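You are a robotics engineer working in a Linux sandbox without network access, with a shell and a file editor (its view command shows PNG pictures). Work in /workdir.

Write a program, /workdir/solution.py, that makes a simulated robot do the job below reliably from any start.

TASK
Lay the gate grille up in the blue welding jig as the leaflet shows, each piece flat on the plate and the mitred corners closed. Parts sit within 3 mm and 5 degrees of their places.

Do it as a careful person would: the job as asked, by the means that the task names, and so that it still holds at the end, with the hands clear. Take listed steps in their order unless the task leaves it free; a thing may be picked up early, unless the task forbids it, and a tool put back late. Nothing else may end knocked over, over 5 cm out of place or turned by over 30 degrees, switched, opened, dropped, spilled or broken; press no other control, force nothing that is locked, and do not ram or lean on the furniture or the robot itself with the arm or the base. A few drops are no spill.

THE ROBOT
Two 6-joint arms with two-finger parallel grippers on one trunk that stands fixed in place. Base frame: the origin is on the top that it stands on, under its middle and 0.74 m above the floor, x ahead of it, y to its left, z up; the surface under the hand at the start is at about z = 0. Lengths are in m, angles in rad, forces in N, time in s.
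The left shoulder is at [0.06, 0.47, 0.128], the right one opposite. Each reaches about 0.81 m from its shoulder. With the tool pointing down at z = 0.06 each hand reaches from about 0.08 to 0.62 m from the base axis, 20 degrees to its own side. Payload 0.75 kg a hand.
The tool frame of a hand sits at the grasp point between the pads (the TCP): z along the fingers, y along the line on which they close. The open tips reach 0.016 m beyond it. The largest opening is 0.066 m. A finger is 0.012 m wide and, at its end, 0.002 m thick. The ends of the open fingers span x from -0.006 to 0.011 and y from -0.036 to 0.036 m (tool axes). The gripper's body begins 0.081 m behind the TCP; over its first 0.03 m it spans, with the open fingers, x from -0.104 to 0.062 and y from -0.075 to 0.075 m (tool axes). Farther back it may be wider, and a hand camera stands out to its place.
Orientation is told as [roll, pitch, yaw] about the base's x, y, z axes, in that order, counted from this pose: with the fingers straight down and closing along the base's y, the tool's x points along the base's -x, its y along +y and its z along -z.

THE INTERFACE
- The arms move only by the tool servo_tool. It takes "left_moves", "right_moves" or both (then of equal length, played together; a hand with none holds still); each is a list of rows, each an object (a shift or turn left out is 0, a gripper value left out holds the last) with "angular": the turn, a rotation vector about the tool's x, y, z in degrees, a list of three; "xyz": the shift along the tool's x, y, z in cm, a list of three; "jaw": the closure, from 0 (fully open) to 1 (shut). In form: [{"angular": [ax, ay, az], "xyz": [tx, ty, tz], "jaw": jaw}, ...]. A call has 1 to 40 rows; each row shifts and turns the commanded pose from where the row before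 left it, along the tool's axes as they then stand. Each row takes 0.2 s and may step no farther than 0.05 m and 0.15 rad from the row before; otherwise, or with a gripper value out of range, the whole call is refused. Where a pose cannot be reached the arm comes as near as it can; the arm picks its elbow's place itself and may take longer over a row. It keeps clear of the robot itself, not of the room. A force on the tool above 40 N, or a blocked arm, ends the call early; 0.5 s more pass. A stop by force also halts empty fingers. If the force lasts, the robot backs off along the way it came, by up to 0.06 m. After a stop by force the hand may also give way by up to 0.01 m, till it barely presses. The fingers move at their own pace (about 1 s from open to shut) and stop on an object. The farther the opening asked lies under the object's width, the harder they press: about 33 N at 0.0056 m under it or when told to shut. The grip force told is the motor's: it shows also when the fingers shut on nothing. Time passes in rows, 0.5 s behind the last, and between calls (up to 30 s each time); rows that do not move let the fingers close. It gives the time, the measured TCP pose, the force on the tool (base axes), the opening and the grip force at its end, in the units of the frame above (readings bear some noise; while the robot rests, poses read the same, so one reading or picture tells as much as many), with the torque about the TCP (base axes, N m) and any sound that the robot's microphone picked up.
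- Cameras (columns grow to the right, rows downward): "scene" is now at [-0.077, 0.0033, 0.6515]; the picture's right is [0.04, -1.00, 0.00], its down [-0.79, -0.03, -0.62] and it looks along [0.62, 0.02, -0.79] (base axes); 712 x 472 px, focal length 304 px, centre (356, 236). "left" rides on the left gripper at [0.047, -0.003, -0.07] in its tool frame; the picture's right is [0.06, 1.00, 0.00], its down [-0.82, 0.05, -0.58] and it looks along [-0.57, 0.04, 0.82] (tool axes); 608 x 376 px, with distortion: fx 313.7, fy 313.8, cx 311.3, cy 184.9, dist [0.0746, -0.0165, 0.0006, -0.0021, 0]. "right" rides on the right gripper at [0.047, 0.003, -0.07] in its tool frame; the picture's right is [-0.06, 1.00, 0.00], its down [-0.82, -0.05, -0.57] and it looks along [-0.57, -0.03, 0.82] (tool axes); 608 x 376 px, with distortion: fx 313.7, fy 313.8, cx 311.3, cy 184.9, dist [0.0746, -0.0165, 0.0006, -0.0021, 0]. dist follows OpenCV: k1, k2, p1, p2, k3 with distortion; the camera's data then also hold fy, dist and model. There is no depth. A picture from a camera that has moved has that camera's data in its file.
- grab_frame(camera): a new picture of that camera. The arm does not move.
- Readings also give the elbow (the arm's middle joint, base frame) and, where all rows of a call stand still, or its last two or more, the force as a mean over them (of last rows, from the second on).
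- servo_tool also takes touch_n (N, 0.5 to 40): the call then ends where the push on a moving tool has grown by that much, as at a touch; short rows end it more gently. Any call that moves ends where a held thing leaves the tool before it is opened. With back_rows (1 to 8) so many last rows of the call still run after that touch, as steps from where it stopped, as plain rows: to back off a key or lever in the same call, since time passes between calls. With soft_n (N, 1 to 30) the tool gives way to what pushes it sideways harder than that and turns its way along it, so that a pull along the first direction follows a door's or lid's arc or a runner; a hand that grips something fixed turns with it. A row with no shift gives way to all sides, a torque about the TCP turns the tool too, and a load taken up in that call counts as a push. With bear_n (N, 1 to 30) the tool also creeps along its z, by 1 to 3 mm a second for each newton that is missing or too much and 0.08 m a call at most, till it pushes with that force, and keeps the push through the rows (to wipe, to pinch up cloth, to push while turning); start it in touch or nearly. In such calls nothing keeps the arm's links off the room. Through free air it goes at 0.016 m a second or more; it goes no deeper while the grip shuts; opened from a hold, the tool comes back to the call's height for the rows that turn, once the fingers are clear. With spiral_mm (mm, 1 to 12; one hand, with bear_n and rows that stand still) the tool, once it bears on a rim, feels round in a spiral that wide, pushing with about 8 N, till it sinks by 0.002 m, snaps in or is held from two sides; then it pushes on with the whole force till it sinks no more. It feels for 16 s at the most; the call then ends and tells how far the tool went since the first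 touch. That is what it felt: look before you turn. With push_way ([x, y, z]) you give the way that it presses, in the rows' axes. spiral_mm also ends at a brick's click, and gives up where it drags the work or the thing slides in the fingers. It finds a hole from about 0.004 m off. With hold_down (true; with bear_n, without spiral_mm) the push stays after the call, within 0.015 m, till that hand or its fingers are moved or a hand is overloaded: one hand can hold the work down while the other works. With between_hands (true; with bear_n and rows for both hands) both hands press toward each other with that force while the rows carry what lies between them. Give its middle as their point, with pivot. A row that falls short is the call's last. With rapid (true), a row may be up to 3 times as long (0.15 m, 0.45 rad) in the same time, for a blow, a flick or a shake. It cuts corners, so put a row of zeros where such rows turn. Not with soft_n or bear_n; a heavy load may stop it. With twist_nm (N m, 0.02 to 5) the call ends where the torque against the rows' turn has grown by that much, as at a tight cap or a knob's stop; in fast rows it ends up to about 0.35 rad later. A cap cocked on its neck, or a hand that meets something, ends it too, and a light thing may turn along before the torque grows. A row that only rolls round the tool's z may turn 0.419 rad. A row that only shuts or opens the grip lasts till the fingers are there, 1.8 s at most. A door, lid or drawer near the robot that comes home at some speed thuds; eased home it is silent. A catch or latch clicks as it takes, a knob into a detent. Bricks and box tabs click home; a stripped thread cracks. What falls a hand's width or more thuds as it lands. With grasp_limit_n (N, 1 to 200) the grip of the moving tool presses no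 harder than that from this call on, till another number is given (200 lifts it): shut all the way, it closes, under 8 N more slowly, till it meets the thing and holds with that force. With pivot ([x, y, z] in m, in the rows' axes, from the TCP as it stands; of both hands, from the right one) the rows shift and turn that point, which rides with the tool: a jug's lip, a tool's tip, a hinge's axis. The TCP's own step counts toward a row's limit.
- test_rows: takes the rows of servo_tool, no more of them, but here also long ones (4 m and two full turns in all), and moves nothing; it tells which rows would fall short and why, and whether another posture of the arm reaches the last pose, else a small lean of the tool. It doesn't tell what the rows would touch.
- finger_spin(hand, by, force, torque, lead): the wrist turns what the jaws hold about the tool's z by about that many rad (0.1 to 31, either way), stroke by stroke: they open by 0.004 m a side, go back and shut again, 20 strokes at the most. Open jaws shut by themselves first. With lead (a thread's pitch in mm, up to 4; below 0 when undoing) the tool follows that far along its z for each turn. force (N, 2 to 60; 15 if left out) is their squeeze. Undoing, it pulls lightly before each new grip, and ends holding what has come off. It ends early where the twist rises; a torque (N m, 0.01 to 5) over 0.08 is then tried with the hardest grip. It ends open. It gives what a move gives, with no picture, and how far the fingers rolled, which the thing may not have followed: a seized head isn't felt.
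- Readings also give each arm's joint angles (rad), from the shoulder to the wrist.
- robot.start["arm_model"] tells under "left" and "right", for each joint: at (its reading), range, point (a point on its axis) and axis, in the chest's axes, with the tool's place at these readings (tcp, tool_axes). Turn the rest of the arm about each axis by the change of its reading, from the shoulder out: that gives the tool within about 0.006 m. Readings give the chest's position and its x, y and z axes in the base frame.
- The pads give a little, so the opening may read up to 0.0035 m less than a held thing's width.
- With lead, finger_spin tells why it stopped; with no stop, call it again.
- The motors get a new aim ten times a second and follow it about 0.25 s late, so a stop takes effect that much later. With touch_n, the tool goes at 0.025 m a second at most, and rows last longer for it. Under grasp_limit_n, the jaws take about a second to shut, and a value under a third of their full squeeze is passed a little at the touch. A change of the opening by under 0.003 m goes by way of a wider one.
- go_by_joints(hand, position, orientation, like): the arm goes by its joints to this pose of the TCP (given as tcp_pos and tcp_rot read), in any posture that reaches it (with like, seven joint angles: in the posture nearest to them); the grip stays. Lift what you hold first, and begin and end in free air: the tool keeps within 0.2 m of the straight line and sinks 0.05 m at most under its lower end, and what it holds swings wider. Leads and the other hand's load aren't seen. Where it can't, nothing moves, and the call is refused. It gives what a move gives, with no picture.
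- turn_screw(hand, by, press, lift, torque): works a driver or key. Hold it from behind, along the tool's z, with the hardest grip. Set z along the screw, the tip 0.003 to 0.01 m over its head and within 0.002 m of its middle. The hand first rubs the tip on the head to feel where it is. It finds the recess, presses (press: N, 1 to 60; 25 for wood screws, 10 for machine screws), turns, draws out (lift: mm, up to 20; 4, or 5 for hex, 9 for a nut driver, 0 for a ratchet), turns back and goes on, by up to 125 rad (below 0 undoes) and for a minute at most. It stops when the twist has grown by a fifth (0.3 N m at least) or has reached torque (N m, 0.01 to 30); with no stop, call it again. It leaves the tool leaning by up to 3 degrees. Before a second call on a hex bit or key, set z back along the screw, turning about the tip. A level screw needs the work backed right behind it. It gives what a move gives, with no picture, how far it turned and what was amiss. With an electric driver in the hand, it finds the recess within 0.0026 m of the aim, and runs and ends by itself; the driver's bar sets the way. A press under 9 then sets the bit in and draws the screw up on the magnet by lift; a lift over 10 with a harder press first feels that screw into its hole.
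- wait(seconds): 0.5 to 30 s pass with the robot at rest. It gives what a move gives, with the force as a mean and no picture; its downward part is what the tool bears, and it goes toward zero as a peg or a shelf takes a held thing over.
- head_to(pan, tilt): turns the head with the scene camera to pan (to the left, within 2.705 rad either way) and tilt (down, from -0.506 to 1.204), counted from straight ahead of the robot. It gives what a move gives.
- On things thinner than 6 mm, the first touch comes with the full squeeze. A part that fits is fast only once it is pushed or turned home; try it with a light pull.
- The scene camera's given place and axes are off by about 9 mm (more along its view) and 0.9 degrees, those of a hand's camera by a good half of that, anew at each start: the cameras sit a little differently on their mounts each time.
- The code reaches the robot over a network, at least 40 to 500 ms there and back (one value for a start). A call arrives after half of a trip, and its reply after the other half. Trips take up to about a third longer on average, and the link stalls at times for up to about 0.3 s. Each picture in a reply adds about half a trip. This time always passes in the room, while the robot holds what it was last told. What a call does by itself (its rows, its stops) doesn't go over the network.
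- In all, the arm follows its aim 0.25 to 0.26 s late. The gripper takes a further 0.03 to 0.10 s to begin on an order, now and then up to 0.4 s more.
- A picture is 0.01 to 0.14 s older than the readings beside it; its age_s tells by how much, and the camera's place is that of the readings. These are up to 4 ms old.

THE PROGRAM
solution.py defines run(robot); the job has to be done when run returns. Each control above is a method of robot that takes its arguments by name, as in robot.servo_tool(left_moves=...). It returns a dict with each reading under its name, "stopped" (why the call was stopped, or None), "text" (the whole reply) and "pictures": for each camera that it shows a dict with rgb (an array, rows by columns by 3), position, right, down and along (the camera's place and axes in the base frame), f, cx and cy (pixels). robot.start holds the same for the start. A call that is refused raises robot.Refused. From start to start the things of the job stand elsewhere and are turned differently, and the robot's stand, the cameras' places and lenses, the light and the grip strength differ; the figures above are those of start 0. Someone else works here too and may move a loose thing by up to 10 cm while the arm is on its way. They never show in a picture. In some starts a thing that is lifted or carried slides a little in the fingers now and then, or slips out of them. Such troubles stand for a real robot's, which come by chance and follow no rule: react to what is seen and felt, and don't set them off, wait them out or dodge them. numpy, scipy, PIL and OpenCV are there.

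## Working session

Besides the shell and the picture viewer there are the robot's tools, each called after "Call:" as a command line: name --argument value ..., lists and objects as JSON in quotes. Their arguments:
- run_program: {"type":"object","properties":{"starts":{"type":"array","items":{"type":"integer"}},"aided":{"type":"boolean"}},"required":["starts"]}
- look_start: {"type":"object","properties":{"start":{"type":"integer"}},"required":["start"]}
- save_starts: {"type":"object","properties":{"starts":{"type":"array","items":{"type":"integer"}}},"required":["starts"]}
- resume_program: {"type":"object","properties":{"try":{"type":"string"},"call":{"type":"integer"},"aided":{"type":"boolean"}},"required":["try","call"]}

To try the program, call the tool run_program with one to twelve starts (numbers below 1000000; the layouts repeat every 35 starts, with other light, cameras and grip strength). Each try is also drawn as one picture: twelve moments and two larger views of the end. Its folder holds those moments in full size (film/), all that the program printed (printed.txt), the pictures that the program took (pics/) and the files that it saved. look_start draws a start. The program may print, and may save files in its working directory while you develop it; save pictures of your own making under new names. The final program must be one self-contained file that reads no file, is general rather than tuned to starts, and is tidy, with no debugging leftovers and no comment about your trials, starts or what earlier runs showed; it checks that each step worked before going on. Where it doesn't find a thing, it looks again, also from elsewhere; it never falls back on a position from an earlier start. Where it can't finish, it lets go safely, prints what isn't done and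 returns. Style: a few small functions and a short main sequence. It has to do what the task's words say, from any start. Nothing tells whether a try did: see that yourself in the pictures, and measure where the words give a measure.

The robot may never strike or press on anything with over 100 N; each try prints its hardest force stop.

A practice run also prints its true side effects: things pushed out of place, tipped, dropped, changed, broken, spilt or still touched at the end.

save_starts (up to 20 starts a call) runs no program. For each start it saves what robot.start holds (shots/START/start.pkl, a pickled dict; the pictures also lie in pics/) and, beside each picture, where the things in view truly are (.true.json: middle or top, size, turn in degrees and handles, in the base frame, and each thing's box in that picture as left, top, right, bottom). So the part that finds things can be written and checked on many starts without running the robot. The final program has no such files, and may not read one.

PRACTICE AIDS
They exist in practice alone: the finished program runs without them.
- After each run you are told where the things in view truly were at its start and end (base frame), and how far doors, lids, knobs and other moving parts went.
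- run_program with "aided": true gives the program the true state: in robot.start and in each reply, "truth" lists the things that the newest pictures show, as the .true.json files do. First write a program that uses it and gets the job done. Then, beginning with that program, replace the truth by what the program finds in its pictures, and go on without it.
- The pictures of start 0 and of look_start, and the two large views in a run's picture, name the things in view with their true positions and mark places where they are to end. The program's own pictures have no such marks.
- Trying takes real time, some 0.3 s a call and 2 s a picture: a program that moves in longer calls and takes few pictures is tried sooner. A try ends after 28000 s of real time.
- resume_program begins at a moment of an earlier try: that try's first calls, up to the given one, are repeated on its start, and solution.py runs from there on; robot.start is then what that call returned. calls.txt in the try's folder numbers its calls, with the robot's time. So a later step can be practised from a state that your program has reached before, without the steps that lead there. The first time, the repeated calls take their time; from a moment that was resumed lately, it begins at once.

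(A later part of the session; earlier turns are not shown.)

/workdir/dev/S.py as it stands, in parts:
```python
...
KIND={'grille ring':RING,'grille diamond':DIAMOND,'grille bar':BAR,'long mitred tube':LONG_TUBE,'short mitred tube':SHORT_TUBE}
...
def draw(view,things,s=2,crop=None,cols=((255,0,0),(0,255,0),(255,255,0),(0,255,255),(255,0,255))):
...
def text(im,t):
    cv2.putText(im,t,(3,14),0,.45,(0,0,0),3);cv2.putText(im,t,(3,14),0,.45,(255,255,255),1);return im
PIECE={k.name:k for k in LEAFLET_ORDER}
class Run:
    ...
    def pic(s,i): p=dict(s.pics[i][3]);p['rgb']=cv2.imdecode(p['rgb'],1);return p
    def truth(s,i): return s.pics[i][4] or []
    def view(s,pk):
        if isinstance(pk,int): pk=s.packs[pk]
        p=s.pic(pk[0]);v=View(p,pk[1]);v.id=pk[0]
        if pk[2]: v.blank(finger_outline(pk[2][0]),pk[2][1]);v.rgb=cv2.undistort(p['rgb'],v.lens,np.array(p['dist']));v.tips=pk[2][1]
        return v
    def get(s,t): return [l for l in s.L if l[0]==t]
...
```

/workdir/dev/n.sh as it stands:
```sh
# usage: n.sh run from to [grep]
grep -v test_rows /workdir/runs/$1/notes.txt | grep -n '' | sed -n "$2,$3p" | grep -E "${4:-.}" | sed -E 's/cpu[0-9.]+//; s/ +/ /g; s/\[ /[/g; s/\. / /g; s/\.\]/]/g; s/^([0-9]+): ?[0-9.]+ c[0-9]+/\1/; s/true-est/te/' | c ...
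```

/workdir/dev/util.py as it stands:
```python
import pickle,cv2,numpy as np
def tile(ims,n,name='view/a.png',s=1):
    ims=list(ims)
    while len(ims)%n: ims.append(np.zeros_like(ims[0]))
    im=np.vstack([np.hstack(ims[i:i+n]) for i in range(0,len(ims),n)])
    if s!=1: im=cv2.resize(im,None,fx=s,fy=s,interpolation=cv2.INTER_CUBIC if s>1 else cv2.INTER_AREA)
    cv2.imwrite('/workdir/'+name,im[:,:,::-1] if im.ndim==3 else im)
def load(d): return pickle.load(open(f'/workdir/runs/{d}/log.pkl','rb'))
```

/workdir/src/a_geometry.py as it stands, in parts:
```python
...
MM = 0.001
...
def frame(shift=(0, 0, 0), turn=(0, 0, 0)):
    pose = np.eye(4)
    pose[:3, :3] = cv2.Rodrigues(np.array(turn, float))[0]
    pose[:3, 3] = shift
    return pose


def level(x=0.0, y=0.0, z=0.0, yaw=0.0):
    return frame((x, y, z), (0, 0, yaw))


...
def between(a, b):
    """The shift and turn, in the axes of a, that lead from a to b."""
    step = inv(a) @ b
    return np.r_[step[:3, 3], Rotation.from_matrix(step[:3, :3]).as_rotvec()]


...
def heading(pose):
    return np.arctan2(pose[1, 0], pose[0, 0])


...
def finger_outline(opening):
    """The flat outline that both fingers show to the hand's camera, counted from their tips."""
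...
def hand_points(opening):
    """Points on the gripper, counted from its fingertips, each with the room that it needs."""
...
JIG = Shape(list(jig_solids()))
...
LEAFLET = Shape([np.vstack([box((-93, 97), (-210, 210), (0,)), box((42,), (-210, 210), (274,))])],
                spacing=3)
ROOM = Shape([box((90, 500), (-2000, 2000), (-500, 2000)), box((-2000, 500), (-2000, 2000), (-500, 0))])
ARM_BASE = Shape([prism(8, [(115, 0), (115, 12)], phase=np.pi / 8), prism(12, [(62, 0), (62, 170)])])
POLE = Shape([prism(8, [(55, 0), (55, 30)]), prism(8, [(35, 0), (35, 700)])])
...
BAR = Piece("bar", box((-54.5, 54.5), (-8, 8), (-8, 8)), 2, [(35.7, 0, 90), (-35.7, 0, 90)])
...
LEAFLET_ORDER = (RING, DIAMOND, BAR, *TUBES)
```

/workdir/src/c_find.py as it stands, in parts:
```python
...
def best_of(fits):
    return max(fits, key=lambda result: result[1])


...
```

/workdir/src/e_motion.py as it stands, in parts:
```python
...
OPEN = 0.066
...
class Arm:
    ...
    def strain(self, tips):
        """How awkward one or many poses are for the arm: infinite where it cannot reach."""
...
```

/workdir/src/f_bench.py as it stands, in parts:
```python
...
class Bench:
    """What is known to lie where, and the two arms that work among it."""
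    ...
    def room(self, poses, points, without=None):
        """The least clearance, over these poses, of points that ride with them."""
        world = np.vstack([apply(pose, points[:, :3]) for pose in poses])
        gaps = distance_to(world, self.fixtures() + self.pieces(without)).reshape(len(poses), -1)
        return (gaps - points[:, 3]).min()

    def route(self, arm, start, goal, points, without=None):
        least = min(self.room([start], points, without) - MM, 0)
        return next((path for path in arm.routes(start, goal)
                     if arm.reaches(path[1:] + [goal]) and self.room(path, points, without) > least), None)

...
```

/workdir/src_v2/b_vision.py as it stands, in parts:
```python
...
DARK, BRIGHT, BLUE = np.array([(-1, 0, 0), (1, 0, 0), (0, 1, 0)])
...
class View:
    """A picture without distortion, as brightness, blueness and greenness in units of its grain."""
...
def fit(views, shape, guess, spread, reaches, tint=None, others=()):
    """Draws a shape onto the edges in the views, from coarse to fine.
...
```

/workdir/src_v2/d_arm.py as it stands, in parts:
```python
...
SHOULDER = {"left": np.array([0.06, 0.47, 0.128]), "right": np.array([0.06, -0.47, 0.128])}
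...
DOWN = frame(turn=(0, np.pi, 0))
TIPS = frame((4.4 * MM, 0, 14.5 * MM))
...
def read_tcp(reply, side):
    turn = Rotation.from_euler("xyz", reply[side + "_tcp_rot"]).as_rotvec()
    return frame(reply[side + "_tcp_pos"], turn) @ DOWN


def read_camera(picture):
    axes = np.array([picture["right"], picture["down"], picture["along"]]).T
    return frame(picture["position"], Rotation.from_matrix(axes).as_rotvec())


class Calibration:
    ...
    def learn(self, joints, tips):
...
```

Call:
run_program --starts '[190,192,195,201,206,177,178,189]' --aided true

```text
start 190: the program ran to its end; ended at 2299 s after 1214 calls; force stops 0; side effects: none; picture: runs/017_start190/film.png
truly, at the start (base frame, m): blue welding jig middle [0.335, 0.21, 0.012], turned -90.0 degrees; grille ring middle [0.178, -0.015, 0.01], turned -95.0 degrees; grille ring middle [0.297, -0.033, 0.025], turned 16.0 degrees; grille ring middle [0.481, -0.102, 0.01], turned -40.0 degrees; grille ring middle [0.168, 0.076, 0.01], turned 45.0 degrees; grille diamond middle [0.18, -0.18, 0.01], turned 2.0 degrees; grille diamond middle [0.391, -0.159, 0.025], turned 98.0 degrees; grille bar middle [0.38, -0.254, 0.008], turned -162.0 degrees; grille bar middle [0.245, -0.238, 0.008], turned -6.0 degrees; long mitred tube middle [0.18, 0.546, 0.01], turned -85.0 degrees; long mitred tube middle [0.318, 0.576, 0.025], turned 90.0 degrees; short mitred tube middle [0.358, 0.512, 0.025], turned -89.0 degrees; short mitred tube middle [0.469, 0.533, 0.019], turned 57.0 degrees; tube board middle [0.331, 0.511, 0.008], turned -89.0 degrees; leaflet middle [0.55, 0.21, 0.133], turned -90.0 degrees; ring board middle [0.333, -0.074, 0.008], turned -91.0 degrees
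truly, at the end (base frame, m): blue welding jig middle [0.335, 0.21, 0.012], turned -90.0 degrees; grille ring middle [0.308, 0.281, 0.022], turned -64.0 degrees; grille ring middle [0.363, 0.281, 0.022], turned 45.0 degrees; grille ring middle [0.308, 0.139, 0.022], turned 13.0 degrees; grille ring middle [0.362, 0.139, 0.022], turned 76.0 degrees; grille diamond middle [0.308, 0.21, 0.022], turned 45.0 degrees; grille diamond middle [0.362, 0.209, 0.022], turned 135.0 degrees; grille bar middle [0.336, 0.174, 0.02], turned 0.0 degrees; grille bar middle [0.336, 0.246, 0.02], turned 180.0 degrees; long mitred tube middle [0.27, 0.21, 0.022], turned -90.0 degrees; long mitred tube middle [0.401, 0.21, 0.022], turned 90.0 degrees; short mitred tube middle [0.336, 0.319, 0.022], turned 180.0 degrees; short mitred tube middle [0.335, 0.101, 0.022], turned 0.0 degrees; tube board middle [0.331, 0.511, 0.008], turned -89.0 degrees

start 192: the program ran to its end; ended at 2764 s after 1220 calls; force stops 0; side effects: none; picture: runs/017_start192/film.png
truly, at the start (base frame, m): blue welding jig middle [0.335, 0.01, 0.012], turned -90.0 degrees; grille ring middle [0.354, -0.279, 0.025], turned -4.0 degrees; grille ring middle [0.248, -0.379, 0.025], turned 37.0 degrees; grille ring middle [0.176, -0.184, 0.01], turned -77.0 degrees; grille ring middle [0.443, -0.421, 0.018], turned 166.0 degrees; grille diamond middle [0.198, -0.081, 0.01], turned -147.0 degrees; grille diamond middle [0.389, -0.191, 0.025], turned 174.0 degrees; grille bar middle [0.343, -0.469, 0.008], turned -167.0 degrees; grille bar middle [0.163, -0.288, 0.008], turned -85.0 degrees; long mitred tube middle [0.268, 0.289, 0.025], turned -87.0 degrees; long mitred tube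 middle [0.18, 0.224, 0.01], turned -103.0 degrees; short mitred tube middle [0.509, 0.298, 0.01], turned -131.0 degrees; short mitred tube middle [0.351, 0.309, 0.025], turned 128.0 degrees; leaflet middle [0.55, 0.01, 0.133], turned -90.0 degrees; ring board middle [0.335, -0.285, 0.008], turned -90.0 degrees; tube board middle [0.335, 0.305, 0.008], turned -90.0 degrees
truly, at the end (base frame, m): blue welding jig middle [0.335, 0.01, 0.012], turned -90.0 degrees; grille ring middle [0.362, 0.081, 0.022], turned 162.0 degrees; grille ring middle [0.308, 0.081, 0.022], turned 68.0 degrees; grille ring middle [0.308, -0.061, 0.022], turned -89.0 degrees; grille ring middle [0.363, -0.061, 0.022], turned -128.0 degrees; grille diamond middle [0.308, 0.01, 0.022], turned -135.0 degrees; grille diamond middle [0.362, 0.01, 0.022], turned -135.0 degrees; grille bar middle [0.336, 0.046, 0.02], turned 0.0 degrees; grille bar middle [0.336, -0.026, 0.02], turned -180.0 degrees; long mitred tube middle [0.27, 0.009, 0.022], turned -90.0 degrees; long mitred tube middle [0.4, 0.01, 0.022], turned 90.0 degrees; short mitred tube middle [0.336, -0.1, 0.022], turned 0.0 degrees; short mitred tube middle [0.335, 0.12, 0.022], turned -180.0 degrees
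Trying again: right arm: stopped in row 5 (right hand): the held thing left the tool.
Trying again: the short tube is not where it was.
Trying again: the short tube slipped out.
Trying again: the long tube is not where it was.

start 195: the program ran to its end; ended at 81 s after 41 calls; force stops 0; side effects: none; picture: runs/017_start195/film.png
truly, at the start (base frame, m): blue welding jig middle [0.335, -0.04, 0.012], turned -90.0 degrees; grille ring middle [0.385, -0.505, 0.01], turned -103.0 degrees; grille ring middle [0.189, -0.383, 0.01], turned 68.0 degrees; grille ring middle [0.268, -0.477, 0.02], turned -132.0 degrees; grille ring middle [0.389, -0.332, 0.025], turned -3.0 degrees; grille diamond middle [0.386, -0.432, 0.025], turned 37.0 degrees; grille diamond middle [0.494, -0.439, 0.01], turned -177.0 degrees; grille bar middle [0.185, -0.208, 0.008], turned -116.0 degrees; grille bar middle [0.486, -0.344, 0.008], turned 62.0 degrees; long mitred tube middle [0.18, 0.277, 0.01], turned 102.0 degrees; long mitred tube middle [0.308, 0.255, 0.025], turned -90.0 degrees; short mitred tube middle [0.362, 0.255, 0.025], turned -90.0 degrees; short mitred tube middle [0.476, 0.318, 0.019], turned 50.0 degrees; ring board middle [0.335, -0.335, 0.008], turned -90.0 degrees; leaflet middle [0.55, -0.04, 0.133], turned -90.0 degrees; tube board middle [0.335, 0.255, 0.008], turned -90.0 degrees
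truly, at the end (base frame, m): blue welding jig middle [0.335, -0.04, 0.012], turned -90.0 degrees; grille ring middle [0.385, -0.505, 0.01], turned -103.0 degrees; grille ring middle [0.189, -0.383, 0.01], turned 68.0 degrees; grille ring middle [0.268, -0.477, 0.02], turned -132.0 degrees; grille ring middle [0.389, -0.332, 0.025], turned -3.0 degrees; grille diamond middle [0.386, -0.432, 0.025], turned 37.0 degrees; grille diamond middle [0.494, -0.439, 0.01], turned -177.0 degrees; grille bar middle [0.185, -0.208, 0.008], turned -116.0 degrees; grille bar middle [0.486, -0.344, 0.008], turned 62.0 degrees; long mitred tube middle [0.18, 0.277, 0.01], turned 102.0 degrees; long mitred tube middle [0.308, 0.255, 0.025], turned -90.0 degrees; short mitred tube middle [0.362, 0.255, 0.025], turned -90.0 degrees; short mitred tube middle [0.476, 0.318, 0.019], turned 50.0 degrees; leaflet middle [0.55, -0.04, 0.133], turned -90.0 degrees; tube board middle [0.335, 0.255, 0.008], turned -90.0 degrees; ring board middle [0.335, -0.335, 0.008], turned -90.0 degrees
Giving up: the left hand's camera does not make out the jig.
Not done: a ring is not in its place.
Not done: a diamond is not in its place.
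Not done: a bar is not in its place.
Not done: a long tube is not in its place.
Not done: a short tube is not in its place.

start 201: the program ran to its end; ended at 1890 s after 983 calls; force stops 0; side effects: none; picture: runs/017_start201/film.png
truly, at the start (base frame, m): blue welding jig middle [0.335, 0.01, 0.012], turned -90.0 degrees; grille ring middle [0.191, -0.105, 0.01], turned 76.0 degrees; grille ring middle [0.311, -0.351, 0.025], turned -165.0 degrees; grille ring middle [0.161, -0.015, 0.01], turned -114.0 degrees; grille ring middle [0.23, -0.414, 0.019], turned 67.0 degrees; grille diamond middle [0.288, -0.197, 0.025], turned 65.0 degrees; grille diamond middle [0.187, -0.267, 0.01], turned 31.0 degrees; grille bar middle [0.456, -0.346, 0.02], turned 22.0 degrees; grille bar middle [0.345, -0.466, 0.008], turned -129.0 degrees; long mitred tube middle [0.186, 0.325, 0.01], turned 96.0 degrees; long mitred tube middle [0.408, 0.418, 0.025], turned 2.0 degrees; short mitred tube middle [0.314, 0.31, 0.025], turned -107.0 degrees; short mitred tube middle [0.413, 0.259, 0.025], turned 104.0 degrees; leaflet middle [0.55, 0.01, 0.133], turned -90.0 degrees; tube board middle [0.33, 0.315, 0.008], turned -88.0 degrees; ring board middle [0.335, -0.285, 0.008], turned -90.0 degrees
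truly, at the end (base frame, m): blue welding jig middle [0.335, 0.01, 0.012], turned -90.0 degrees; grille ring middle [0.307, -0.061, 0.022], turned 83.0 degrees; grille ring middle [0.363, 0.081, 0.022], turned 20.0 degrees; grille ring middle [0.308, 0.082, 0.022], turned -96.0 degrees; grille ring middle [0.363, -0.061, 0.022], turned 127.0 degrees; grille diamond middle [0.362, 0.009, 0.022], turned -45.0 degrees; grille diamond middle [0.308, 0.011, 0.022], turned 45.0 degrees; grille bar middle [0.336, 0.046, 0.02], turned -1.0 degrees; grille bar middle [0.336, -0.026, 0.02], turned 180.0 degrees; long mitred tube middle [0.269, 0.011, 0.022], turned 90.0 degrees; long mitred tube middle [0.401, 0.011, 0.022], turned 90.0 degrees; short mitred tube middle [0.335, 0.119, 0.022], turned -180.0 degrees; short mitred tube middle [0.335, -0.098, 0.022], turned 0.0 degrees
Trying again: the fingers do not get down beside the long tube.

start 206: the program ran to its end; ended at 2358 s after 1168 calls; force stops 0; side effects: none; picture: runs/017_start206/film.png
truly, at the start (base frame, m): 
truly, at the end (base frame, m): blue welding jig middle [0.283, -0.005, 0.012], turned 176.0 degrees; grille ring middle [0.21, -0.027, 0.022], turned 5.0 degrees; grille ring middle [0.356, 0.017, 0.022], turned 11.0 degrees; grille ring middle [0.213, 0.026, 0.022], turned -78.0 degrees; grille ring middle [0.353, -0.037, 0.022], turned -5.0 degrees; grille diamond middle [0.285, 0.022, 0.022], turned -139.0 degrees; grille diamond middle [0.281, -0.032, 0.022], turned 42.0 degrees; grille bar middle [0.247, -0.003, 0.02], turned -94.0 degrees; grille bar middle [0.318, -0.008, 0.02], turned -93.0 degrees; long mitred tube middle [0.285, 0.059, 0.022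], turned 176.0 degrees; long mitred tube middle [0.278, -0.07, 0.022], turned -4.0 degrees; short mitred tube middle [0.173, 0.001, 0.022], turned -94.0 degrees; short mitred tube middle [0.393, -0.012, 0.022], turned 86.0 degrees
Trying again: the fingers do not get down beside the long tube.

start 177: the program ran to its end; ended at 2360 s after 1168 calls; force stops 0; side effects: none; picture: runs/017_start177/film.png
truly, at the start (base frame, m): blue welding jig middle [0.285, 0.06, 0.012], turned -90.0 degrees; grille ring middle [0.109, 0.036, 0.01], turned -160.0 degrees; grille ring middle [0.301, -0.174, 0.025], turned 179.0 degrees; grille ring middle [0.142, -0.33, 0.01], turned -62.0 degrees; grille ring middle [0.203, -0.131, 0.025], turned 150.0 degrees; grille diamond middle [0.406, -0.2, 0.019], turned -90.0 degrees; grille diamond middle [0.119, -0.071, 0.01], turned -178.0 degrees; grille bar middle [0.422, -0.383, 0.008], turned -105.0 degrees; grille bar middle [0.313, -0.407, 0.016], turned 128.0 degrees; long mitred tube middle [0.204, 0.355, 0.025], turned -90.0 degrees; long mitred tube middle [0.258, 0.355, 0.025], turned -90.0 degrees; short mitred tube middle [0.384, 0.413, 0.025], turned 90.0 degrees; short mitred tube middle [0.138, 0.269, 0.01], turned -92.0 degrees; leaflet middle [0.5, 0.06, 0.133], turned -90.0 degrees; tube board middle [0.285, 0.355, 0.008], turned -90.0 degrees; ring board middle [0.285, -0.235, 0.008], turned -90.0 degrees
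truly, at the end (base frame, m): blue welding jig middle [0.285, 0.06, 0.012], turned -90.0 degrees; grille ring middle [0.313, 0.131, 0.022], turned -123.0 degrees; grille ring middle [0.312, -0.011, 0.022], turned 179.0 degrees; grille ring middle [0.258, -0.011, 0.022], turned -38.0 degrees; grille ring middle [0.258, 0.131, 0.022], turned 166.0 degrees; grille diamond middle [0.312, 0.06, 0.022], turned -46.0 degrees; grille diamond middle [0.258, 0.06, 0.022], turned 135.0 degrees; grille bar middle [0.286, 0.025, 0.02], turned -179.0 degrees; grille bar middle [0.285, 0.095, 0.02], turned 0.0 degrees; long mitred tube middle [0.219, 0.059, 0.022], turned -90.0 degrees; long mitred tube middle [0.351, 0.061, 0.022], turned 90.0 degrees; short mitred tube middle [0.286, -0.048, 0.022], turned 0.0 degrees; short mitred tube middle [0.286, 0.17, 0.022], turned 180.0 degrees
Trying again: the ring is not where it was.
Trying again: there is no way to the diamond.
Not done: a mitred corner is still open.

start 178: the program ran to its end; ended at 1548 s after 1161 calls; force stops 0; side effects: none; picture: runs/017_start178/film.png
truly, at the start (base frame, m): blue welding jig middle [0.335, -0.09, 0.012], turned -90.0 degrees; grille ring middle [0.296, -0.569, 0.01], turned -35.0 degrees; grille ring middle [0.191, -0.276, 0.01], turned -5.0 degrees; grille ring middle [0.369, -0.362, 0.025], turned -13.0 degrees; grille ring middle [0.192, -0.152, 0.01], turned 67.0 degrees; grille diamond middle [0.501, -0.502, 0.01], turned 153.0 degrees; grille diamond middle [0.508, -0.376, 0.01], turned 95.0 degrees; grille bar middle [0.159, -0.36, 0.008], turned -31.0 degrees; grille bar middle [0.409, -0.485, 0.023], turned -112.0 degrees; long mitred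 tube middle [0.207, 0.212, 0.02], turned -78.0 degrees; long mitred tube middle [0.326, 0.308, 0.025], turned 86.0 degrees; short mitred tube middle [0.508, 0.208, 0.01], turned -70.0 degrees; short mitred tube middle [0.395, 0.162, 0.025], turned 82.0 degrees; tube board middle [0.332, 0.223, 0.008], turned -89.0 degrees; ring board middle [0.335, -0.385, 0.008], turned -90.0 degrees; leaflet middle [0.55, -0.09, 0.133], turned -90.0 degrees
truly, at the end (base frame, m): blue welding jig middle [0.335, -0.09, 0.012], turned -90.0 degrees; grille ring middle [0.363, -0.161, 0.022], turned 25.0 degrees; grille ring middle [0.308, -0.161, 0.022], turned -5.0 degrees; grille ring middle [0.363, -0.018, 0.022], turned 18.0 degrees; grille ring middle [0.308, -0.018, 0.022], turned 52.0 degrees; grille diamond middle [0.362, -0.09, 0.022], turned 135.0 degrees; grille diamond middle [0.308, -0.089, 0.022], turned -135.0 degrees; grille bar middle [0.335, -0.126, 0.02], turned 0.0 degrees; grille bar middle [0.336, -0.055, 0.02], turned 180.0 degrees; long mitred tube middle [0.271, -0.09, 0.022], turned -90.0 degrees; long mitred tube middle [0.401, -0.089, 0.022], turned 90.0 degrees; short mitred tube middle [0.335, 0.019, 0.022], turned 180.0 degrees; short mitred tube middle [0.336, -0.198, 0.022], turned 0.0 degrees; ring board middle [0.335, -0.385, 0.008], turned -90.0 degrees

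start 189: the program ran to its end; ended at 1889 s after 1094 calls; force stops 0; side effects: none; picture: runs/017_start189/film.png
truly, at the start (base frame, m): blue welding jig middle [0.285, 0.11, 0.012], turned -90.0 degrees; grille ring middle [0.284, -0.324, 0.021], turned 31.0 degrees; grille ring middle [0.434, -0.245, 0.01], turned 116.0 degrees; grille ring middle [0.263, -0.23, 0.025], turned 13.0 degrees; grille ring middle [0.464, -0.156, 0.01], turned 21.0 degrees; grille diamond middle [0.169, -0.2, 0.022], turned 43.0 degrees; grille diamond middle [0.142, -0.088, 0.01], turned -28.0 degrees; grille bar middle [0.37, -0.115, 0.023], turned -90.0 degrees; grille bar middle [0.415, -0.338, 0.008], turned 173.0 degrees; long mitred tube middle [0.204, 0.405, 0.025], turned -90.0 degrees; long mitred tube middle [0.258, 0.405, 0.025], turned -90.0 degrees; short mitred tube middle [0.312, 0.405, 0.025], turned -90.0 degrees; short mitred tube middle [0.413, 0.455, 0.021], turned 133.0 degrees; ring board middle [0.285, -0.185, 0.008], turned -90.0 degrees; leaflet middle [0.5, 0.11, 0.133], turned -90.0 degrees; tube board middle [0.285, 0.405, 0.008], turned -90.0 degrees
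truly, at the end (base frame, m): blue welding jig middle [0.285, 0.11, 0.012], turned -90.0 degrees; grille ring middle [0.313, 0.181, 0.022], turned 81.0 degrees; grille ring middle [0.257, 0.181, 0.022], turned 177.0 degrees; grille ring middle [0.257, 0.039, 0.022], turned -1.0 degrees; grille ring middle [0.313, 0.039, 0.022], turned -104.0 degrees; grille diamond middle [0.258, 0.11, 0.022], turned 135.0 degrees; grille diamond middle [0.312, 0.11, 0.022], turned -135.0 degrees; grille bar middle [0.284, 0.145, 0.02], turned -179.0 degrees; grille bar middle [0.284, 0.075, 0.02], turned 0.0 degrees; long mitred tube middle [0.219, 0.109, 0.022], turned -90.0 degrees; long mitred tube middle [0.351, 0.11, 0.022], turned 90.0 degrees; short mitred tube middle [0.284, 0.218, 0.022], turned -180.0 degrees; short mitred tube middle [0.285, 0.002, 0.022], turned 0.0 degrees; tube board middle [0.285, 0.405, 0.008], turned -90.0 degrees
Trying again: there is no way to the ring.
Trying again: there is no way to the ring.
Trying again: there is no way to the ring.
Trying again: there is no way to the ring.
Trying again: there is no way to the diamond.
Trying again: there is no way to the diamond.
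Trying again: there is no way to the diamond.
Trying again: the bar does not go into its place.
```

```bash
cd /workdir; tail -qn1 runs/017_*/notes.txt; sh dev/n.sh 017_start195 1 20; cd dev; cat > v2.py <<'E'
from S import *
R=Run(sys.argv[1]);ims=[];print(R.jig[:3,3],heading(R.jig))
for i in map(int,sys.argv[2:]):
    ims.append(text(draw(R.view(i),[(JIG,R.jig)],1) if i in R.packs else R.pic(i)['rgb'],'p%d'%i)[:376,:608])
tile(ims,2)
E
OMP_NUM_THREADS=1 python3 v2.py 017_start195 1 2 3 4
```

```text
2359.9 c1168 p231 END cpu 163 tests 300 wall 1723
1548.0 c1161 p163 END cpu 128 tests 513 wall 1270
1889.1 c1094 p183 END cpu 123 tests 360 wall 1460
2299.0 c1214 p222 END cpu 178 tests 325 wall 1692
2764.2 c1220 p243 END cpu 206 tests 270 wall 1986
  80.2 c41 p18 END cpu 4 tests 8 wall 53
1890.1 c983 p192 END cpu 136 tests 216 wall 1453
2357.5 c1168 p224 END cpu 175 tests 287 wall 1750
1 p2 eye left False
2 p4 eye left False
3 p6 eye left False
4 p8 eye left False
5 p10 eye left False
6 p12 eye left False
7 p14 eye left False
8 p16 eye left False
9 p18 eye left True
10 p18 TROUBLE the left hand's camera does not make out the jig
11 p18 END cpu 4 tests 8 wall 53
[ 0.3 -0.   0. ] 1.5596926838196368
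```

View /workdir/view/a.png

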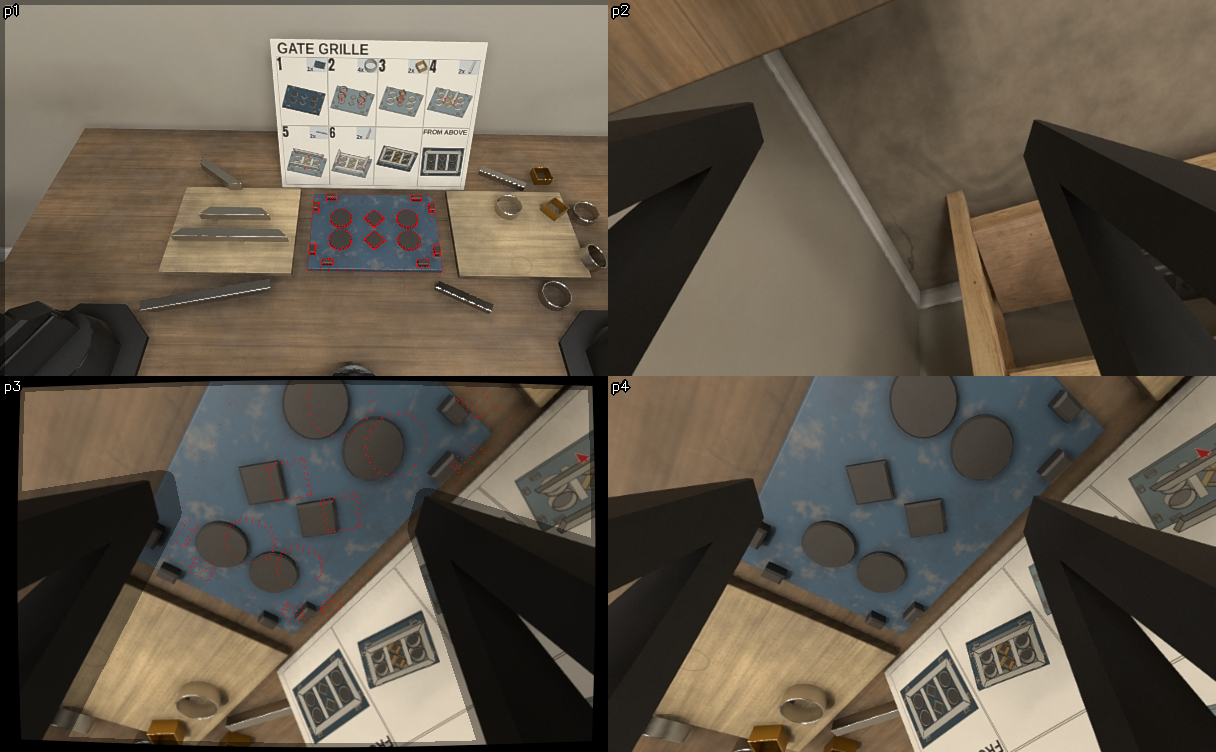

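```bash
cd /workdir/dev; cat > e9.py <<'E'
from S import *
import pickle,os
if not os.path.exists('/tmp/eyes.pkl'):
    C=[]
    for s in range(35):
        st=pickle.load(open('/workdir/shots/%d/start.pkl'%s,'rb'))
        for side in SHOULDER: p=st['pictures'][side];C.append(('s%d%s'%(s,side[0]),p,inv(read_tcp(st,side)@TIPS)@read_camera(p),st[side+'_opening']))
    R=Run('017_start195')
    for i in range(3,19,2):
        v=R.packs[i];p=R.pic(i);C.append(('r195_%d'%i,p,inv(v[2][1])@read_camera(p),v[2][0]))
    C.append(('r195_2',R.pic(2),C[-1][2],C[-1][3]))
    pickle.dump(C,open('/tmp/eyes.pkl','wb'))
C=pickle.load(open('/tmp/eyes.pkl','rb'));X=[]
for n,p,T,gap in C:
    v=View(p,T);o=finger_outline(gap)
    a=fit([v],o,np.eye(4),[0.006]*3+[0.01]*3,(60,40,25,15,8,4,2,2),DARK)
    b=best_of(fit([v],o,frame(s),[0.006]*3+[0.01]*3,(25,15,8,4,2,2),DARK) for s in itertools.product((0,-.004,.004),repeat=3))
    X.append(np.r_[between(np.eye(4),b[0])*U,b[1]*100])
    if a[1]<.8 or norm(between(a[0],b[0])[:3])>.0005 or n[0]=='r': print(n,'%.2f %.2f'%(a[1],b[1]),between(np.eye(4),a[0])*U,X[-1][:6])
X=np.array(X);print(X.mean(0),X.std(0),X.min(0),X.max(0))
E
OMP_NUM_THREADS=1 python3 e9.py| sed -E 's/ +/ /g; s/\[ /[/g; s/\. / /g'
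```

```text
s2l 0.76 0.76 [1.9 -3.5 4.4 -0.1 0.1 0.5] [1.9 -3.5 4.4 -0.1 0.1 0.5]
s3l 0.80 0.80 [5.6 -1.3 3 0.2 0.1 -0.1] [5.6 -1.3 3.1 0.2 0.1 -0.1]
s10l 0.56 0.79 [-10 3.1 6.8 -0 0.1 0.3] [-12.3 1.6 12.3 0.3 -0.1 -0.2]
s18l 0.79 0.79 [1.6 -1.1 2.1 -0.1 -0.1 0.1] [1.6 -1.1 2.1 -0.1 -0.1 0.1]
s22r 0.78 0.78 [-4.5 -1 11 -0.2 -0 -0.3] [-4.6 -1 11.1 -0.2 -0 -0.3]
s23l 0.78 0.78 [-3.1 0.6 7.3 -0 0.1 0.5] [-3.1 0.6 7.3 -0 0.1 0.5]
s26r 0.75 0.76 [-8.2 3.1 -6.2 -0.1 -0.1 -0.2] [-8.2 3.1 -6.2 -0.1 -0.2 -0.2]
s27r 0.79 0.79 [-6.8 5.2 0.9 -0.1 -0.2 0 ] [-6.9 5.2 0.9 -0.1 -0.2 0 ]
s29r 0.79 0.79 [-1.8 0.1 7.3 0 -0.2 -0.5] [-1.8 0.1 7.3 0 -0.2 -0.5]
s34r 0.79 0.79 [-8.9 -5.5 7 0.1 -0 0.1] [-9 -5.5 7 0.1 -0.1 0.2]
r195_3 0.60 0.94 [6.2 -3.6 -5.6 -0.2 -0.1 0.7] [8.4 -6.1 -12.5 0.2 0.2 0.1]
r195_5 0.52 0.82 [6.4 -3.8 -6.5 -0.2 -0 0.6] [8.5 -6.1 -13.1 0.2 0.2 -0 ]
r195_7 0.44 0.92 [3.7 -2.1 -0.3 0 0 0 ] [8.3 -6.1 -12.7 0.1 0.2 -0.2]
r195_9 0.44 0.67 [4.4 -2.7 -1.3 -0 0 0 ] [7.2 -4.6 -7.7 -0.2 -0 0.5]
r195_11 0.42 0.42 [3.9 -2.4 0.6 -0 0 0 ] [4.7 -3 -1.3 -0 0 0 ]
r195_13 0.48 0.85 [6.4 -3.9 -6.5 -0.2 -0.1 0.6] [8.4 -6.1 -12.6 0.2 0.1 0 ]
r195_15 0.37 0.84 [3.9 -2.5 -0.8 0 -0 -0 ] [8.2 -6.1 -12.2 0.2 0.1 0 ]
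r195_17 0.89 0.89 [8.8 -6.2 -12.6 0.2 0.2 0 ] [8.8 -6.2 -12.6 0.2 0.2 0 ]
r195_2 0.96 0.96 [8.8 -6.1 -12.7 0.1 0.2 0 ] [8.8 -6.2 -12.7 0.1 0.2 0 ]
[-0.4 -1 0.3 0.1 -0 -0 85.2] [5.2 3.2 6.5 0.2 0.2 0.2 7.2] [-12.3 -6.6 -13.1 -0.4 -0.5 -0.5 42.3] [8.8 6.1 16.4 0.7 0.3 0.7 96.6]
```

```bash
cd /workdir; sh dev/n.sh 017_start177 1 900 'PLAN|review|TROUBLE' | sed -n '/PLAN long/,$p' | sed -E 's/ te .*//; s/ t0.0//g; s/\[[-0-9. ]+\] y[-0-9.]+ ->/->/; s/ lean.*//' | cut -c1-110
```

```text
196 p123 PLAN long tube left -> [353.7 55.8 22 ] y-90.0 grasp [-16 0 -3 0 -11 0]
213 p128 review long tube place 1 0.77 jig [0.4 -64.4 21.7] y180.0
214 p130 review long tube place None 0.71 jig [295.5 80.9 24.7] y0.0
215 p130 PLAN long tube left -> [223.7 55.8 22 ] y90.0 grasp [-16 0 -3 -18 -0 179]
232 p135 review long tube place 0 0.72 jig [0.4 65.8 21.7] y-0.3
233 p137 review short tube place None 0.62 jig [208.5 147.2 9.5] y-1.7
234 p137 PLAN short tube left -> [288.8 164.8 22 ] y-0.0 grasp [0 0 1 0 -0 180]
251 p142 review short tube place 0 0.76 jig [109.6 -1.3 21.7] y-90.0
255 p144 review long tube place 1 0.78 jig [-1.1 -65.3 21.7] y179.6
259 p146 review long tube place 0 0.74 jig [1.7 65.6 21.7] y-0.3
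260 p148 review short tube place None 0.67 jig [353.6 -99.7 24.7] y180.0
261 p148 PLAN short tube left -> [288.7 -53.2 22 ] y180.0 grasp [0 0 1 0 -0 0]
279 p153 review short tube place 1 0.67 jig [-108.1 0.2 21.7] y90.3
283 p155 review long tube place 1 0.65 jig [-0.6 -66 21.7] y179.9
287 p157 review long tube place None 0.72 jig [2.3 65.7 21.7] y-0.2
291 p159 review short tube place 0 0.74 jig [109.8 -1.2 21.7] y-90.2
295 p161 review long tube place None 0.74 jig [2.2 65.8 21.7] y-0.3
296 p161 PLAN long tube left -> [222.9 58 21.7] y89.7 grasp [-16 0 -3 -18 -0 179]
309 p166 review long tube place 0 0.53 0.55 jig [0.9 65 21.7] y-0.4
313 p168 review short tube place 0 0.71 jig [109.7 -1.2 21.7] y-90.0
319 p172 review short tube place 1 0.58 0.70 jig [-110.2 -1.5 21.7] y90.2
320 p172 PLAN short tube right -> [290.2 -54.4 21.7] y-179.8 grasp [0 0 1 0 -0 180]
333 p177 review short tube place 1 0.55 0.77 jig [-109 -1 21.7] y89.8
337 p179 review long tube place 1 0.72 jig [0.2 -66.1 21.7] y180.0
341 p181 review long tube place 0 0.73 jig [1 65.2 21.7] y-0.5
345 p183 review short tube place 0 0.66 jig [109.8 -1 21.7] y-90.2
349 p185 review long tube place 0 0.74 jig [1 65.2 21.7] y-0.4
350 p185 PLAN long tube left -> [223.6 56.8 21.7] y89.5 grasp [-16 0 -3 -18 -0 179]
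361 p188 review long tube place 0 0.62 jig [0.8 64.2 21.7] y0.1
365 p190 review short tube place 0 0.69 jig [109.8 -0.8 21.7] y-90.2
371 p194 review short tube place 1 0.50 0.62 jig [-110.1 -2 21.7] y90.3
372 p194 PLAN short tube right -> [290.7 -54.4 21.7] y-179.7 grasp [0 0 1 18 0 179]
385 p199 review short tube place 1 0.51 0.70 jig [-108.5 -1 21.7] y89.9
391 p203 review long tube place 1 0.56 0.60 jig [-0.6 -65.9 21.7] y180.0
395 p205 review long tube place 0 0.73 jig [0.8 65.3 21.7] y-0.6
399 p207 review short tube place 0 0.71 jig [109.5 -1.1 21.7] y-90.1
403 p209 review long tube place 0 0.72 jig [0.9 65.2 21.7] y-0.5
404 p209 PLAN long tube right -> [223.5 56.7 21.7] y89.4 grasp [-16 0 -3 0 -11 0]
415 p212 review long tube place 0 0.64 jig [-1.8 66.1 21.7] y0.1
419 p214 review short tube place 0 0.67 jig [109.8 -0.9 21.7] y-90.2
425 p218 review short tube place 1 0.57 0.70 jig [-109.9 -1.2 21.7] y90.6
426 p218 PLAN short tube right -> [289.9 -54.1 21.7] y-179.5 grasp [0 0 1 0 -0 180]
439 p223 review short tube place 1 0.53 0.63 jig [-108.4 -0.8 21.7] y90.0
445 p227 review long tube place 1 0.56 0.60 jig [-0.6 -66 21.7] y180.0
449 p229 review long tube place 0 0.74 jig [-1.5 66.3 21.7] y-0.1
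453 p231 review short tube place 0 0.70 jig [109.5 -1.3 21.7] y-90.1
```

```bash
cd /workdir; for r in 189 177; do sh dev/n.sh 017_start$r 1 900 'PLAN|TROUBLE' | grep -B1 -A1 'no way' | grep PLAN| cut -c1-125; done; sh dev/n.sh 017_start189 1 900 | grep -B34 'does not go' | cut -c1-125; for r in 201 206; do sh dev/n.sh 017_start$r 1 900 | grep -B5 'do not get' | cut -c1-135; done
```

```text
107 p75 PLAN ring left [121 -9.3 9.4] y-90.2 t0.0 -> [312.6 180.9 22 ] y-45.3 t0.0 grasp [0 0 -3 0 -0 0] lean 0.0 
110 p77 PLAN ring left [121.1 -9.3 9.5] y-105.2 t0.0 -> [312.6 180.9 22 ] y-45.3 t0.0 grasp [0 0 -3 0 -0 0] lean 0.0 
113 p79 PLAN ring left [121 -9.4 9.5] y-30.2 t0.0 -> [312.6 180.9 22 ] y-45.3 t0.0 grasp [0 0 -3 0 -0 0] lean 0.0 
116 p81 PLAN ring left [121 -9.3 9.4] y-15.2 t0.0 -> [312.6 180.9 22 ] y-45.3 t0.0 grasp [0 0 -3 0 -0 0] lean 0.0 
119 p83 PLAN ring left [120.8 -9.4 9.4] y-0.3 t0.0 -> [312.6 180.9 22 ] y-45.3 t0.0 grasp [0 0 -3 0 -0 0] lean 0.0 
161 p99 PLAN diamond left [141.1 -87.6 10.5] y-28.4 t0.0 -> [312.3 109.4 22 ] y-45.3 t0.0 grasp [0 0 -3 0 -0 0] lean 0.0 
164 p101 PLAN diamond left [141.2 -88 10.5] y-118.4 t0.0 -> [312.3 109.4 22 ] y-45.3 t0.0 grasp [0 0 -3 0 -0 0] lean 0.0 
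167 p103 PLAN diamond left [141.2 -87.9 10.4] y151.4 t0.0 -> [312.3 109.4 22 ] y-45.3 t0.0 grasp [0 0 -3 0 -0 0] lean 0.0 
170 p105 PLAN diamond left [141.3 -87.7 10.5] y61.5 t0.0 -> [312.3 109.4 22 ] y-45.3 t0.0 grasp [0 0 -3 0 -0 0] lean 0.0 
102 p86 PLAN diamond left [122.5 -74.4 9.6] y-87.7 t0.0 -> [261.2 55.8 22 ] y-45.0 t0.0 grasp [0 0 -3 0 -0 0] lean 0.0 
105 p88 PLAN diamond left [122.5 -74.5 9.6] y2.1 t0.0 -> [261.2 55.8 22 ] y-45.0 t0.0 grasp [0 0 -3 0 -0 0] lean 0.0 
215 p124 check 0.67 same te [-0.5 -0.2 0.9] tilt 1
216 p124 settle z16 n1 [1.3 0.9 1 ] F [-1 -1 0]
217 p124 press z11 n1 [-0.5 -0.8 -0.8] F [-0 -0 0]
218 p124 press z7 n1 [-0.3 -0.5 -0.7] F [0 0 1]
219 p124 press z3 n1 [-0.8 -0.6 -2.7] F [1 0 8]
220 p124 press z-1 n1 BLOCKED [-1.2 -0.6 -6.6] F [-0 -4 18]
221 p126 review bar place None 0.64 jig [-179.1 145.7 8.1] y0.0 t0.0 te [-0.9 0.3 -0.1] tilt 0
222 p126 PLAN bar left [138.3 -69 8.1] y-90.2 t0.0 -> [285 145.2 20 ] y-0.3 t0.0 grasp [0 0 -1 0 -0 0] lean 0.0 
223 p127 look [-0.4 0.2 -0.1] 0.61 te [1.2 -0.5 0 ] tilt 0
224 p127 settle z26 n1 [-0.4 0.1 -1.9] F [0 -1 1]
225 p127 press z14 n1 [-0.2 -0.5 0.7] F [0 -2 1]
226 p127 settle z7 n1 [-0.9 -0.5 -0.8] F [-1 -0 2]
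227 p127 hold gap 15.1 [-0.6 0 0.7]
228 p128 check 0.74 [-0.9 0.1 -2.6 -0 -4.5 -0.1] te [1.7 0.8 3.1] tilt 0
229 p129 check 0.69 same te [1.9 0 2.5] tilt 4
230 p129 sight 0.58 [0.5 0.2 0.2 0 0.1 -0.1]
231 p129 settle z47 n1 [-0.3 -0.5 -0 ] F [-1 2 -1]
232 p129 press z37 n1 [-1.1 -1.4 -2.5] F [0 0 6]
233 p129 press z36 n1 [-1.9 1.7 -1.7] F [-1 5 2]
234 p129 press z31 n1 BLOCKED [-1.9 0.5 -5.7] F [1 -1 6]
235 p130 check 0.44 same te [2.5 0.1 2.6] tilt 8
236 p131 check 0.68 same te [2.1 -0.1 2.4] tilt 5
237 p131 sight 0.56 [0.2 0 0.1 0 0.1 -0.1]
238 p131 settle z47 n1 [0.3 0.2 0.2] F [-2 2 -1]
239 p131 press z37 n1 [-0.4 -0.6 -2.5] F [0 -1 6]
240 p131 press z36 n1 [-0.7 1.2 -1.5] F [-2 3 2]
241 p131 press z31 n1 BLOCKED [-0.6 0.8 -6 ] F [1 0 5]
242 p132 check 0.46 same te [2.6 0 2.9] tilt 8
243 p133 check 0.71 same te [2.3 -0.2 3 ] tilt 4
244 p133 sight 0.55 [0.1 0.2 0.3 0.1 0.1 -0 ]
245 p133 settle z48 n1 [-0 0.2 0.5] F [-1 3 -1]
246 p133 press z38 n1 [0.1 0.1 -2.3] F [-1 0 6]
247 p133 press z37 n1 [-1 1.2 -1 ] F [-3 6 3]
248 p133 press z32 n1 BLOCKED [-1.1 0.9 -5.7] F [-0 -0 4]
249 p133 TROUBLE the bar does not go into its place
347 p163 PLAN long tube right [278.9 17.7 21.7] y90.6 t0.0 -> [278.9 17.7 21.7] y90.6 t0.0 grasp [-16 0 -3 0 -11 0] lean 0.0 
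348 p164 look [-0 -0.4 -0.1] 0.69 te [-1.3 0.2 0.4] tilt 180
349 p164 settle z38 n3 [0.2 0.4 0.9] F [3 3 -1]
350 p164 press z26 n1 [0.2 0.3 -0 ] F [0 -1 1]
351 p164 settle z19 n1 BLOCKED [-1.8 -0.2 -5 ] F [-2 -6 10]
352 p164 TROUBLE the fingers do not get down beside the long tube
448 p210 PLAN long tube left [301.8 63 21.7] y-4.2 t0.0 -> [301.8 63 21.7] y-4.2 t0.0 grasp [-16 0 -3 0 -11 0] lean 0.0 
449 p211 look [-0 -0.1 -0.1] 0.68 
450 p211 settle z38 n2 [-0.1 0.3 0.9] F [1 -1 -1]
451 p211 press z26 n1 [0.3 -0.6 -0.2] F [0 -0 1]
452 p211 settle z19 n3 BLOCKED [-0.2 -1 -3.1] F [-4 8 12]
453 p211 TROUBLE the fingers do not get down beside the long tube
```

```bash
cd /workdir/dev; cat > h3.py <<'E'
from S import *
import pickle,os
C=[]
for run in sorted(os.path.basename(d) for d in glob.glob('../runs/01[57]_*')):
    R=Run(run)
    for _,name,pid,held,r,tips in R.get('check'):
        k=PIECE[name];P=[t for t in R.truth(pid) if KIND.get(t['name']) is k]
        if k.hollow or not P: continue
        t=min(P,key=lambda t:norm(np.array(t['centre'])-(tips@held)[:3,3]))
        if norm(np.array(t['centre'])-(tips@held)[:3,3])>.03: continue
        C.append((run,name,pid,R.pics[pid][3],R.packs[pid],held,r,tips,t))
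pickle.dump(C,open('/tmp/chk.pkl','wb'))
tl=lambda T:np.degrees(np.arccos(min(1,abs(T[2,2]))))
for run,name,pid,_,_,held,r,tips,t in C:
    tt=min(t['tilt'],180-t['tilt'])
    if not np.allclose(held,r) or abs(tt-tl(tips@r))>2.5: print(run[2]+run[9:],name[:5],pid,'%.0f>%.0f true %d'%(tl(tips@held),tl(tips@r),tt),end='; ')
print(len(C))
E
OMP_NUM_THREADS=1 python3 h3.py; cat > h4.py <<'E'
from S import *
R=Run('017_start189');ims=[]
for _,name,pid,held,r,tips in R.get('check'):
    if pid==128:
        v=R.view(pid);LEAFLET_ORDER=()
        for T in (held,r): ims.append(draw(v,[(BAR,tips@T)],2)[:,400:900])
tile(ims,2)
import pickle
class Rb: start=pickle.load(open('/workdir/shots/0/start.pkl','rb'))
b=Bench(Rb);b.jig=R.jig;b.furniture=[(ROOM,level(R.leaflet[0,3])),(POLE,level()),(LEAFLET,R.leaflet)]+[(ARM_BASE,level(*p[:2])) for p in SHOULDER.values()];a=b.arms[0]
for l in R.get('learn')[:14]:
    if l[1]=='left': a.calibration.learn(l[2],l[3])
for x,y,w in ((121,-9,-90),(121,-9,-30),(121,-9,0),(141,-88,-28),(141,-88,-118),(141,-88,61)):
    for back in (.025,0):
        g=level(x*MM,y*MM,.0565,np.radians(w))@DOWN@frame((back,0,0))
        print(x,w,back,'%.1f'%a.strain(g),'%.0f'%(b.room([g],hand_points(OPEN))*1000),b.route(a,a.home,g,hand_points(OPEN)) is not None,end='; ')
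E
OMP_NUM_THREADS=1 python3 h4.py
```

```text
5140 bar 96 0>2 true 0; 5140 bar 98 7>9 true 7; 5140 bar 99 0>1 true 5; 5140 bar 100 4>6 true 6; 5141 bar 117 0>1 true 0; 5141 bar 121 0>1 true 0; 5141 bar 126 0>1 true 0; 5141 bar 138 1>0 true 1; 5149 bar 110 0>1 true 0; 5149 long  118 0>3 true 0; 5149 long  130 1>22 true 21; 5164 bar 105 0>1 true 0; 5164 bar 109 0>2 true 0; 5164 bar 121 0>2 true 0; 5164 long  156 5>11 true 5; 5164 long  157 0>7 true 5; 5168 bar 97 12>12 true 12; 5168 bar 113 1>1 true 0; 5168 bar 114 0>1 true 1; 5168 bar 123 0>1 true 0; 5168 bar 129 0>1 true 0; 5168 long  140 0>2 true 0; 5168 short 162 0>1 true 1; 5168 short 175 0>3 true 1; 5168 short 176 0>0 true 3; 7177 bar 111 9>9 true 9; 7177 bar 112 0>1 true 1; 7178 bar 91 0>2 true 0; 7178 long  110 20>20 true 19; 7178 long  122 0>1 true 0; 7178 long  123 0>2 true 1; 7189 bar 123 0>1 true 0; 7189 bar 128 0>4 true 0; 7189 bar 129 0>0 true 4; 7189 bar 131 0>0 true 5; 7189 bar 133 0>0 true 4; 7189 bar 135 0>4 true 0; 7189 bar 139 0>4 true 0; 7189 bar 140 0>0 true 4; 7189 long  146 0>2 true 0; 7189 long  147 0>2 true 2; 7190 bar 101 0>1 true 0; 7190 bar 105 0>1 true 0; 7190 bar 113 0>1 true 0; 7190 long  135 0>5 true 4; 7190 long  139 0>6 true 0; 7190 long  140 0>5 true 6; 7190 short 146 1>1 true 0; 7192 bar 106 11>11 true 11; 7192 long  133 0>3 true 3; 7192 short 190 0>1 true 1; 7201 bar 88 0>0 true 90; 7201 bar 89 0>0 true 90; 7201 bar 95 13>11 true 13; 7201 long  105 90>90 true 90; 7206 bar 104 0>2 true 0; 7206 long  119 0>5 true 1; 226
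121 -90 0.025 0.0 5 False; 121 -90 0 0.0 8 False; 121 -30 0.025 0.1 -13 False; 121 -30 0 0.1 11 False; 121 0 0.025 0.1 -7 False; 121 0 0 0.1 16 True; 141 -28 0.025 0.1 36 False; 141 -28 0 0.2 44 False; 141 -118 0.025 0.1 48 False; 141 -118 0 0.2 48 False; 141 61 0.025 inf 47 False; 141 61 0 0.2 50 True; 
```

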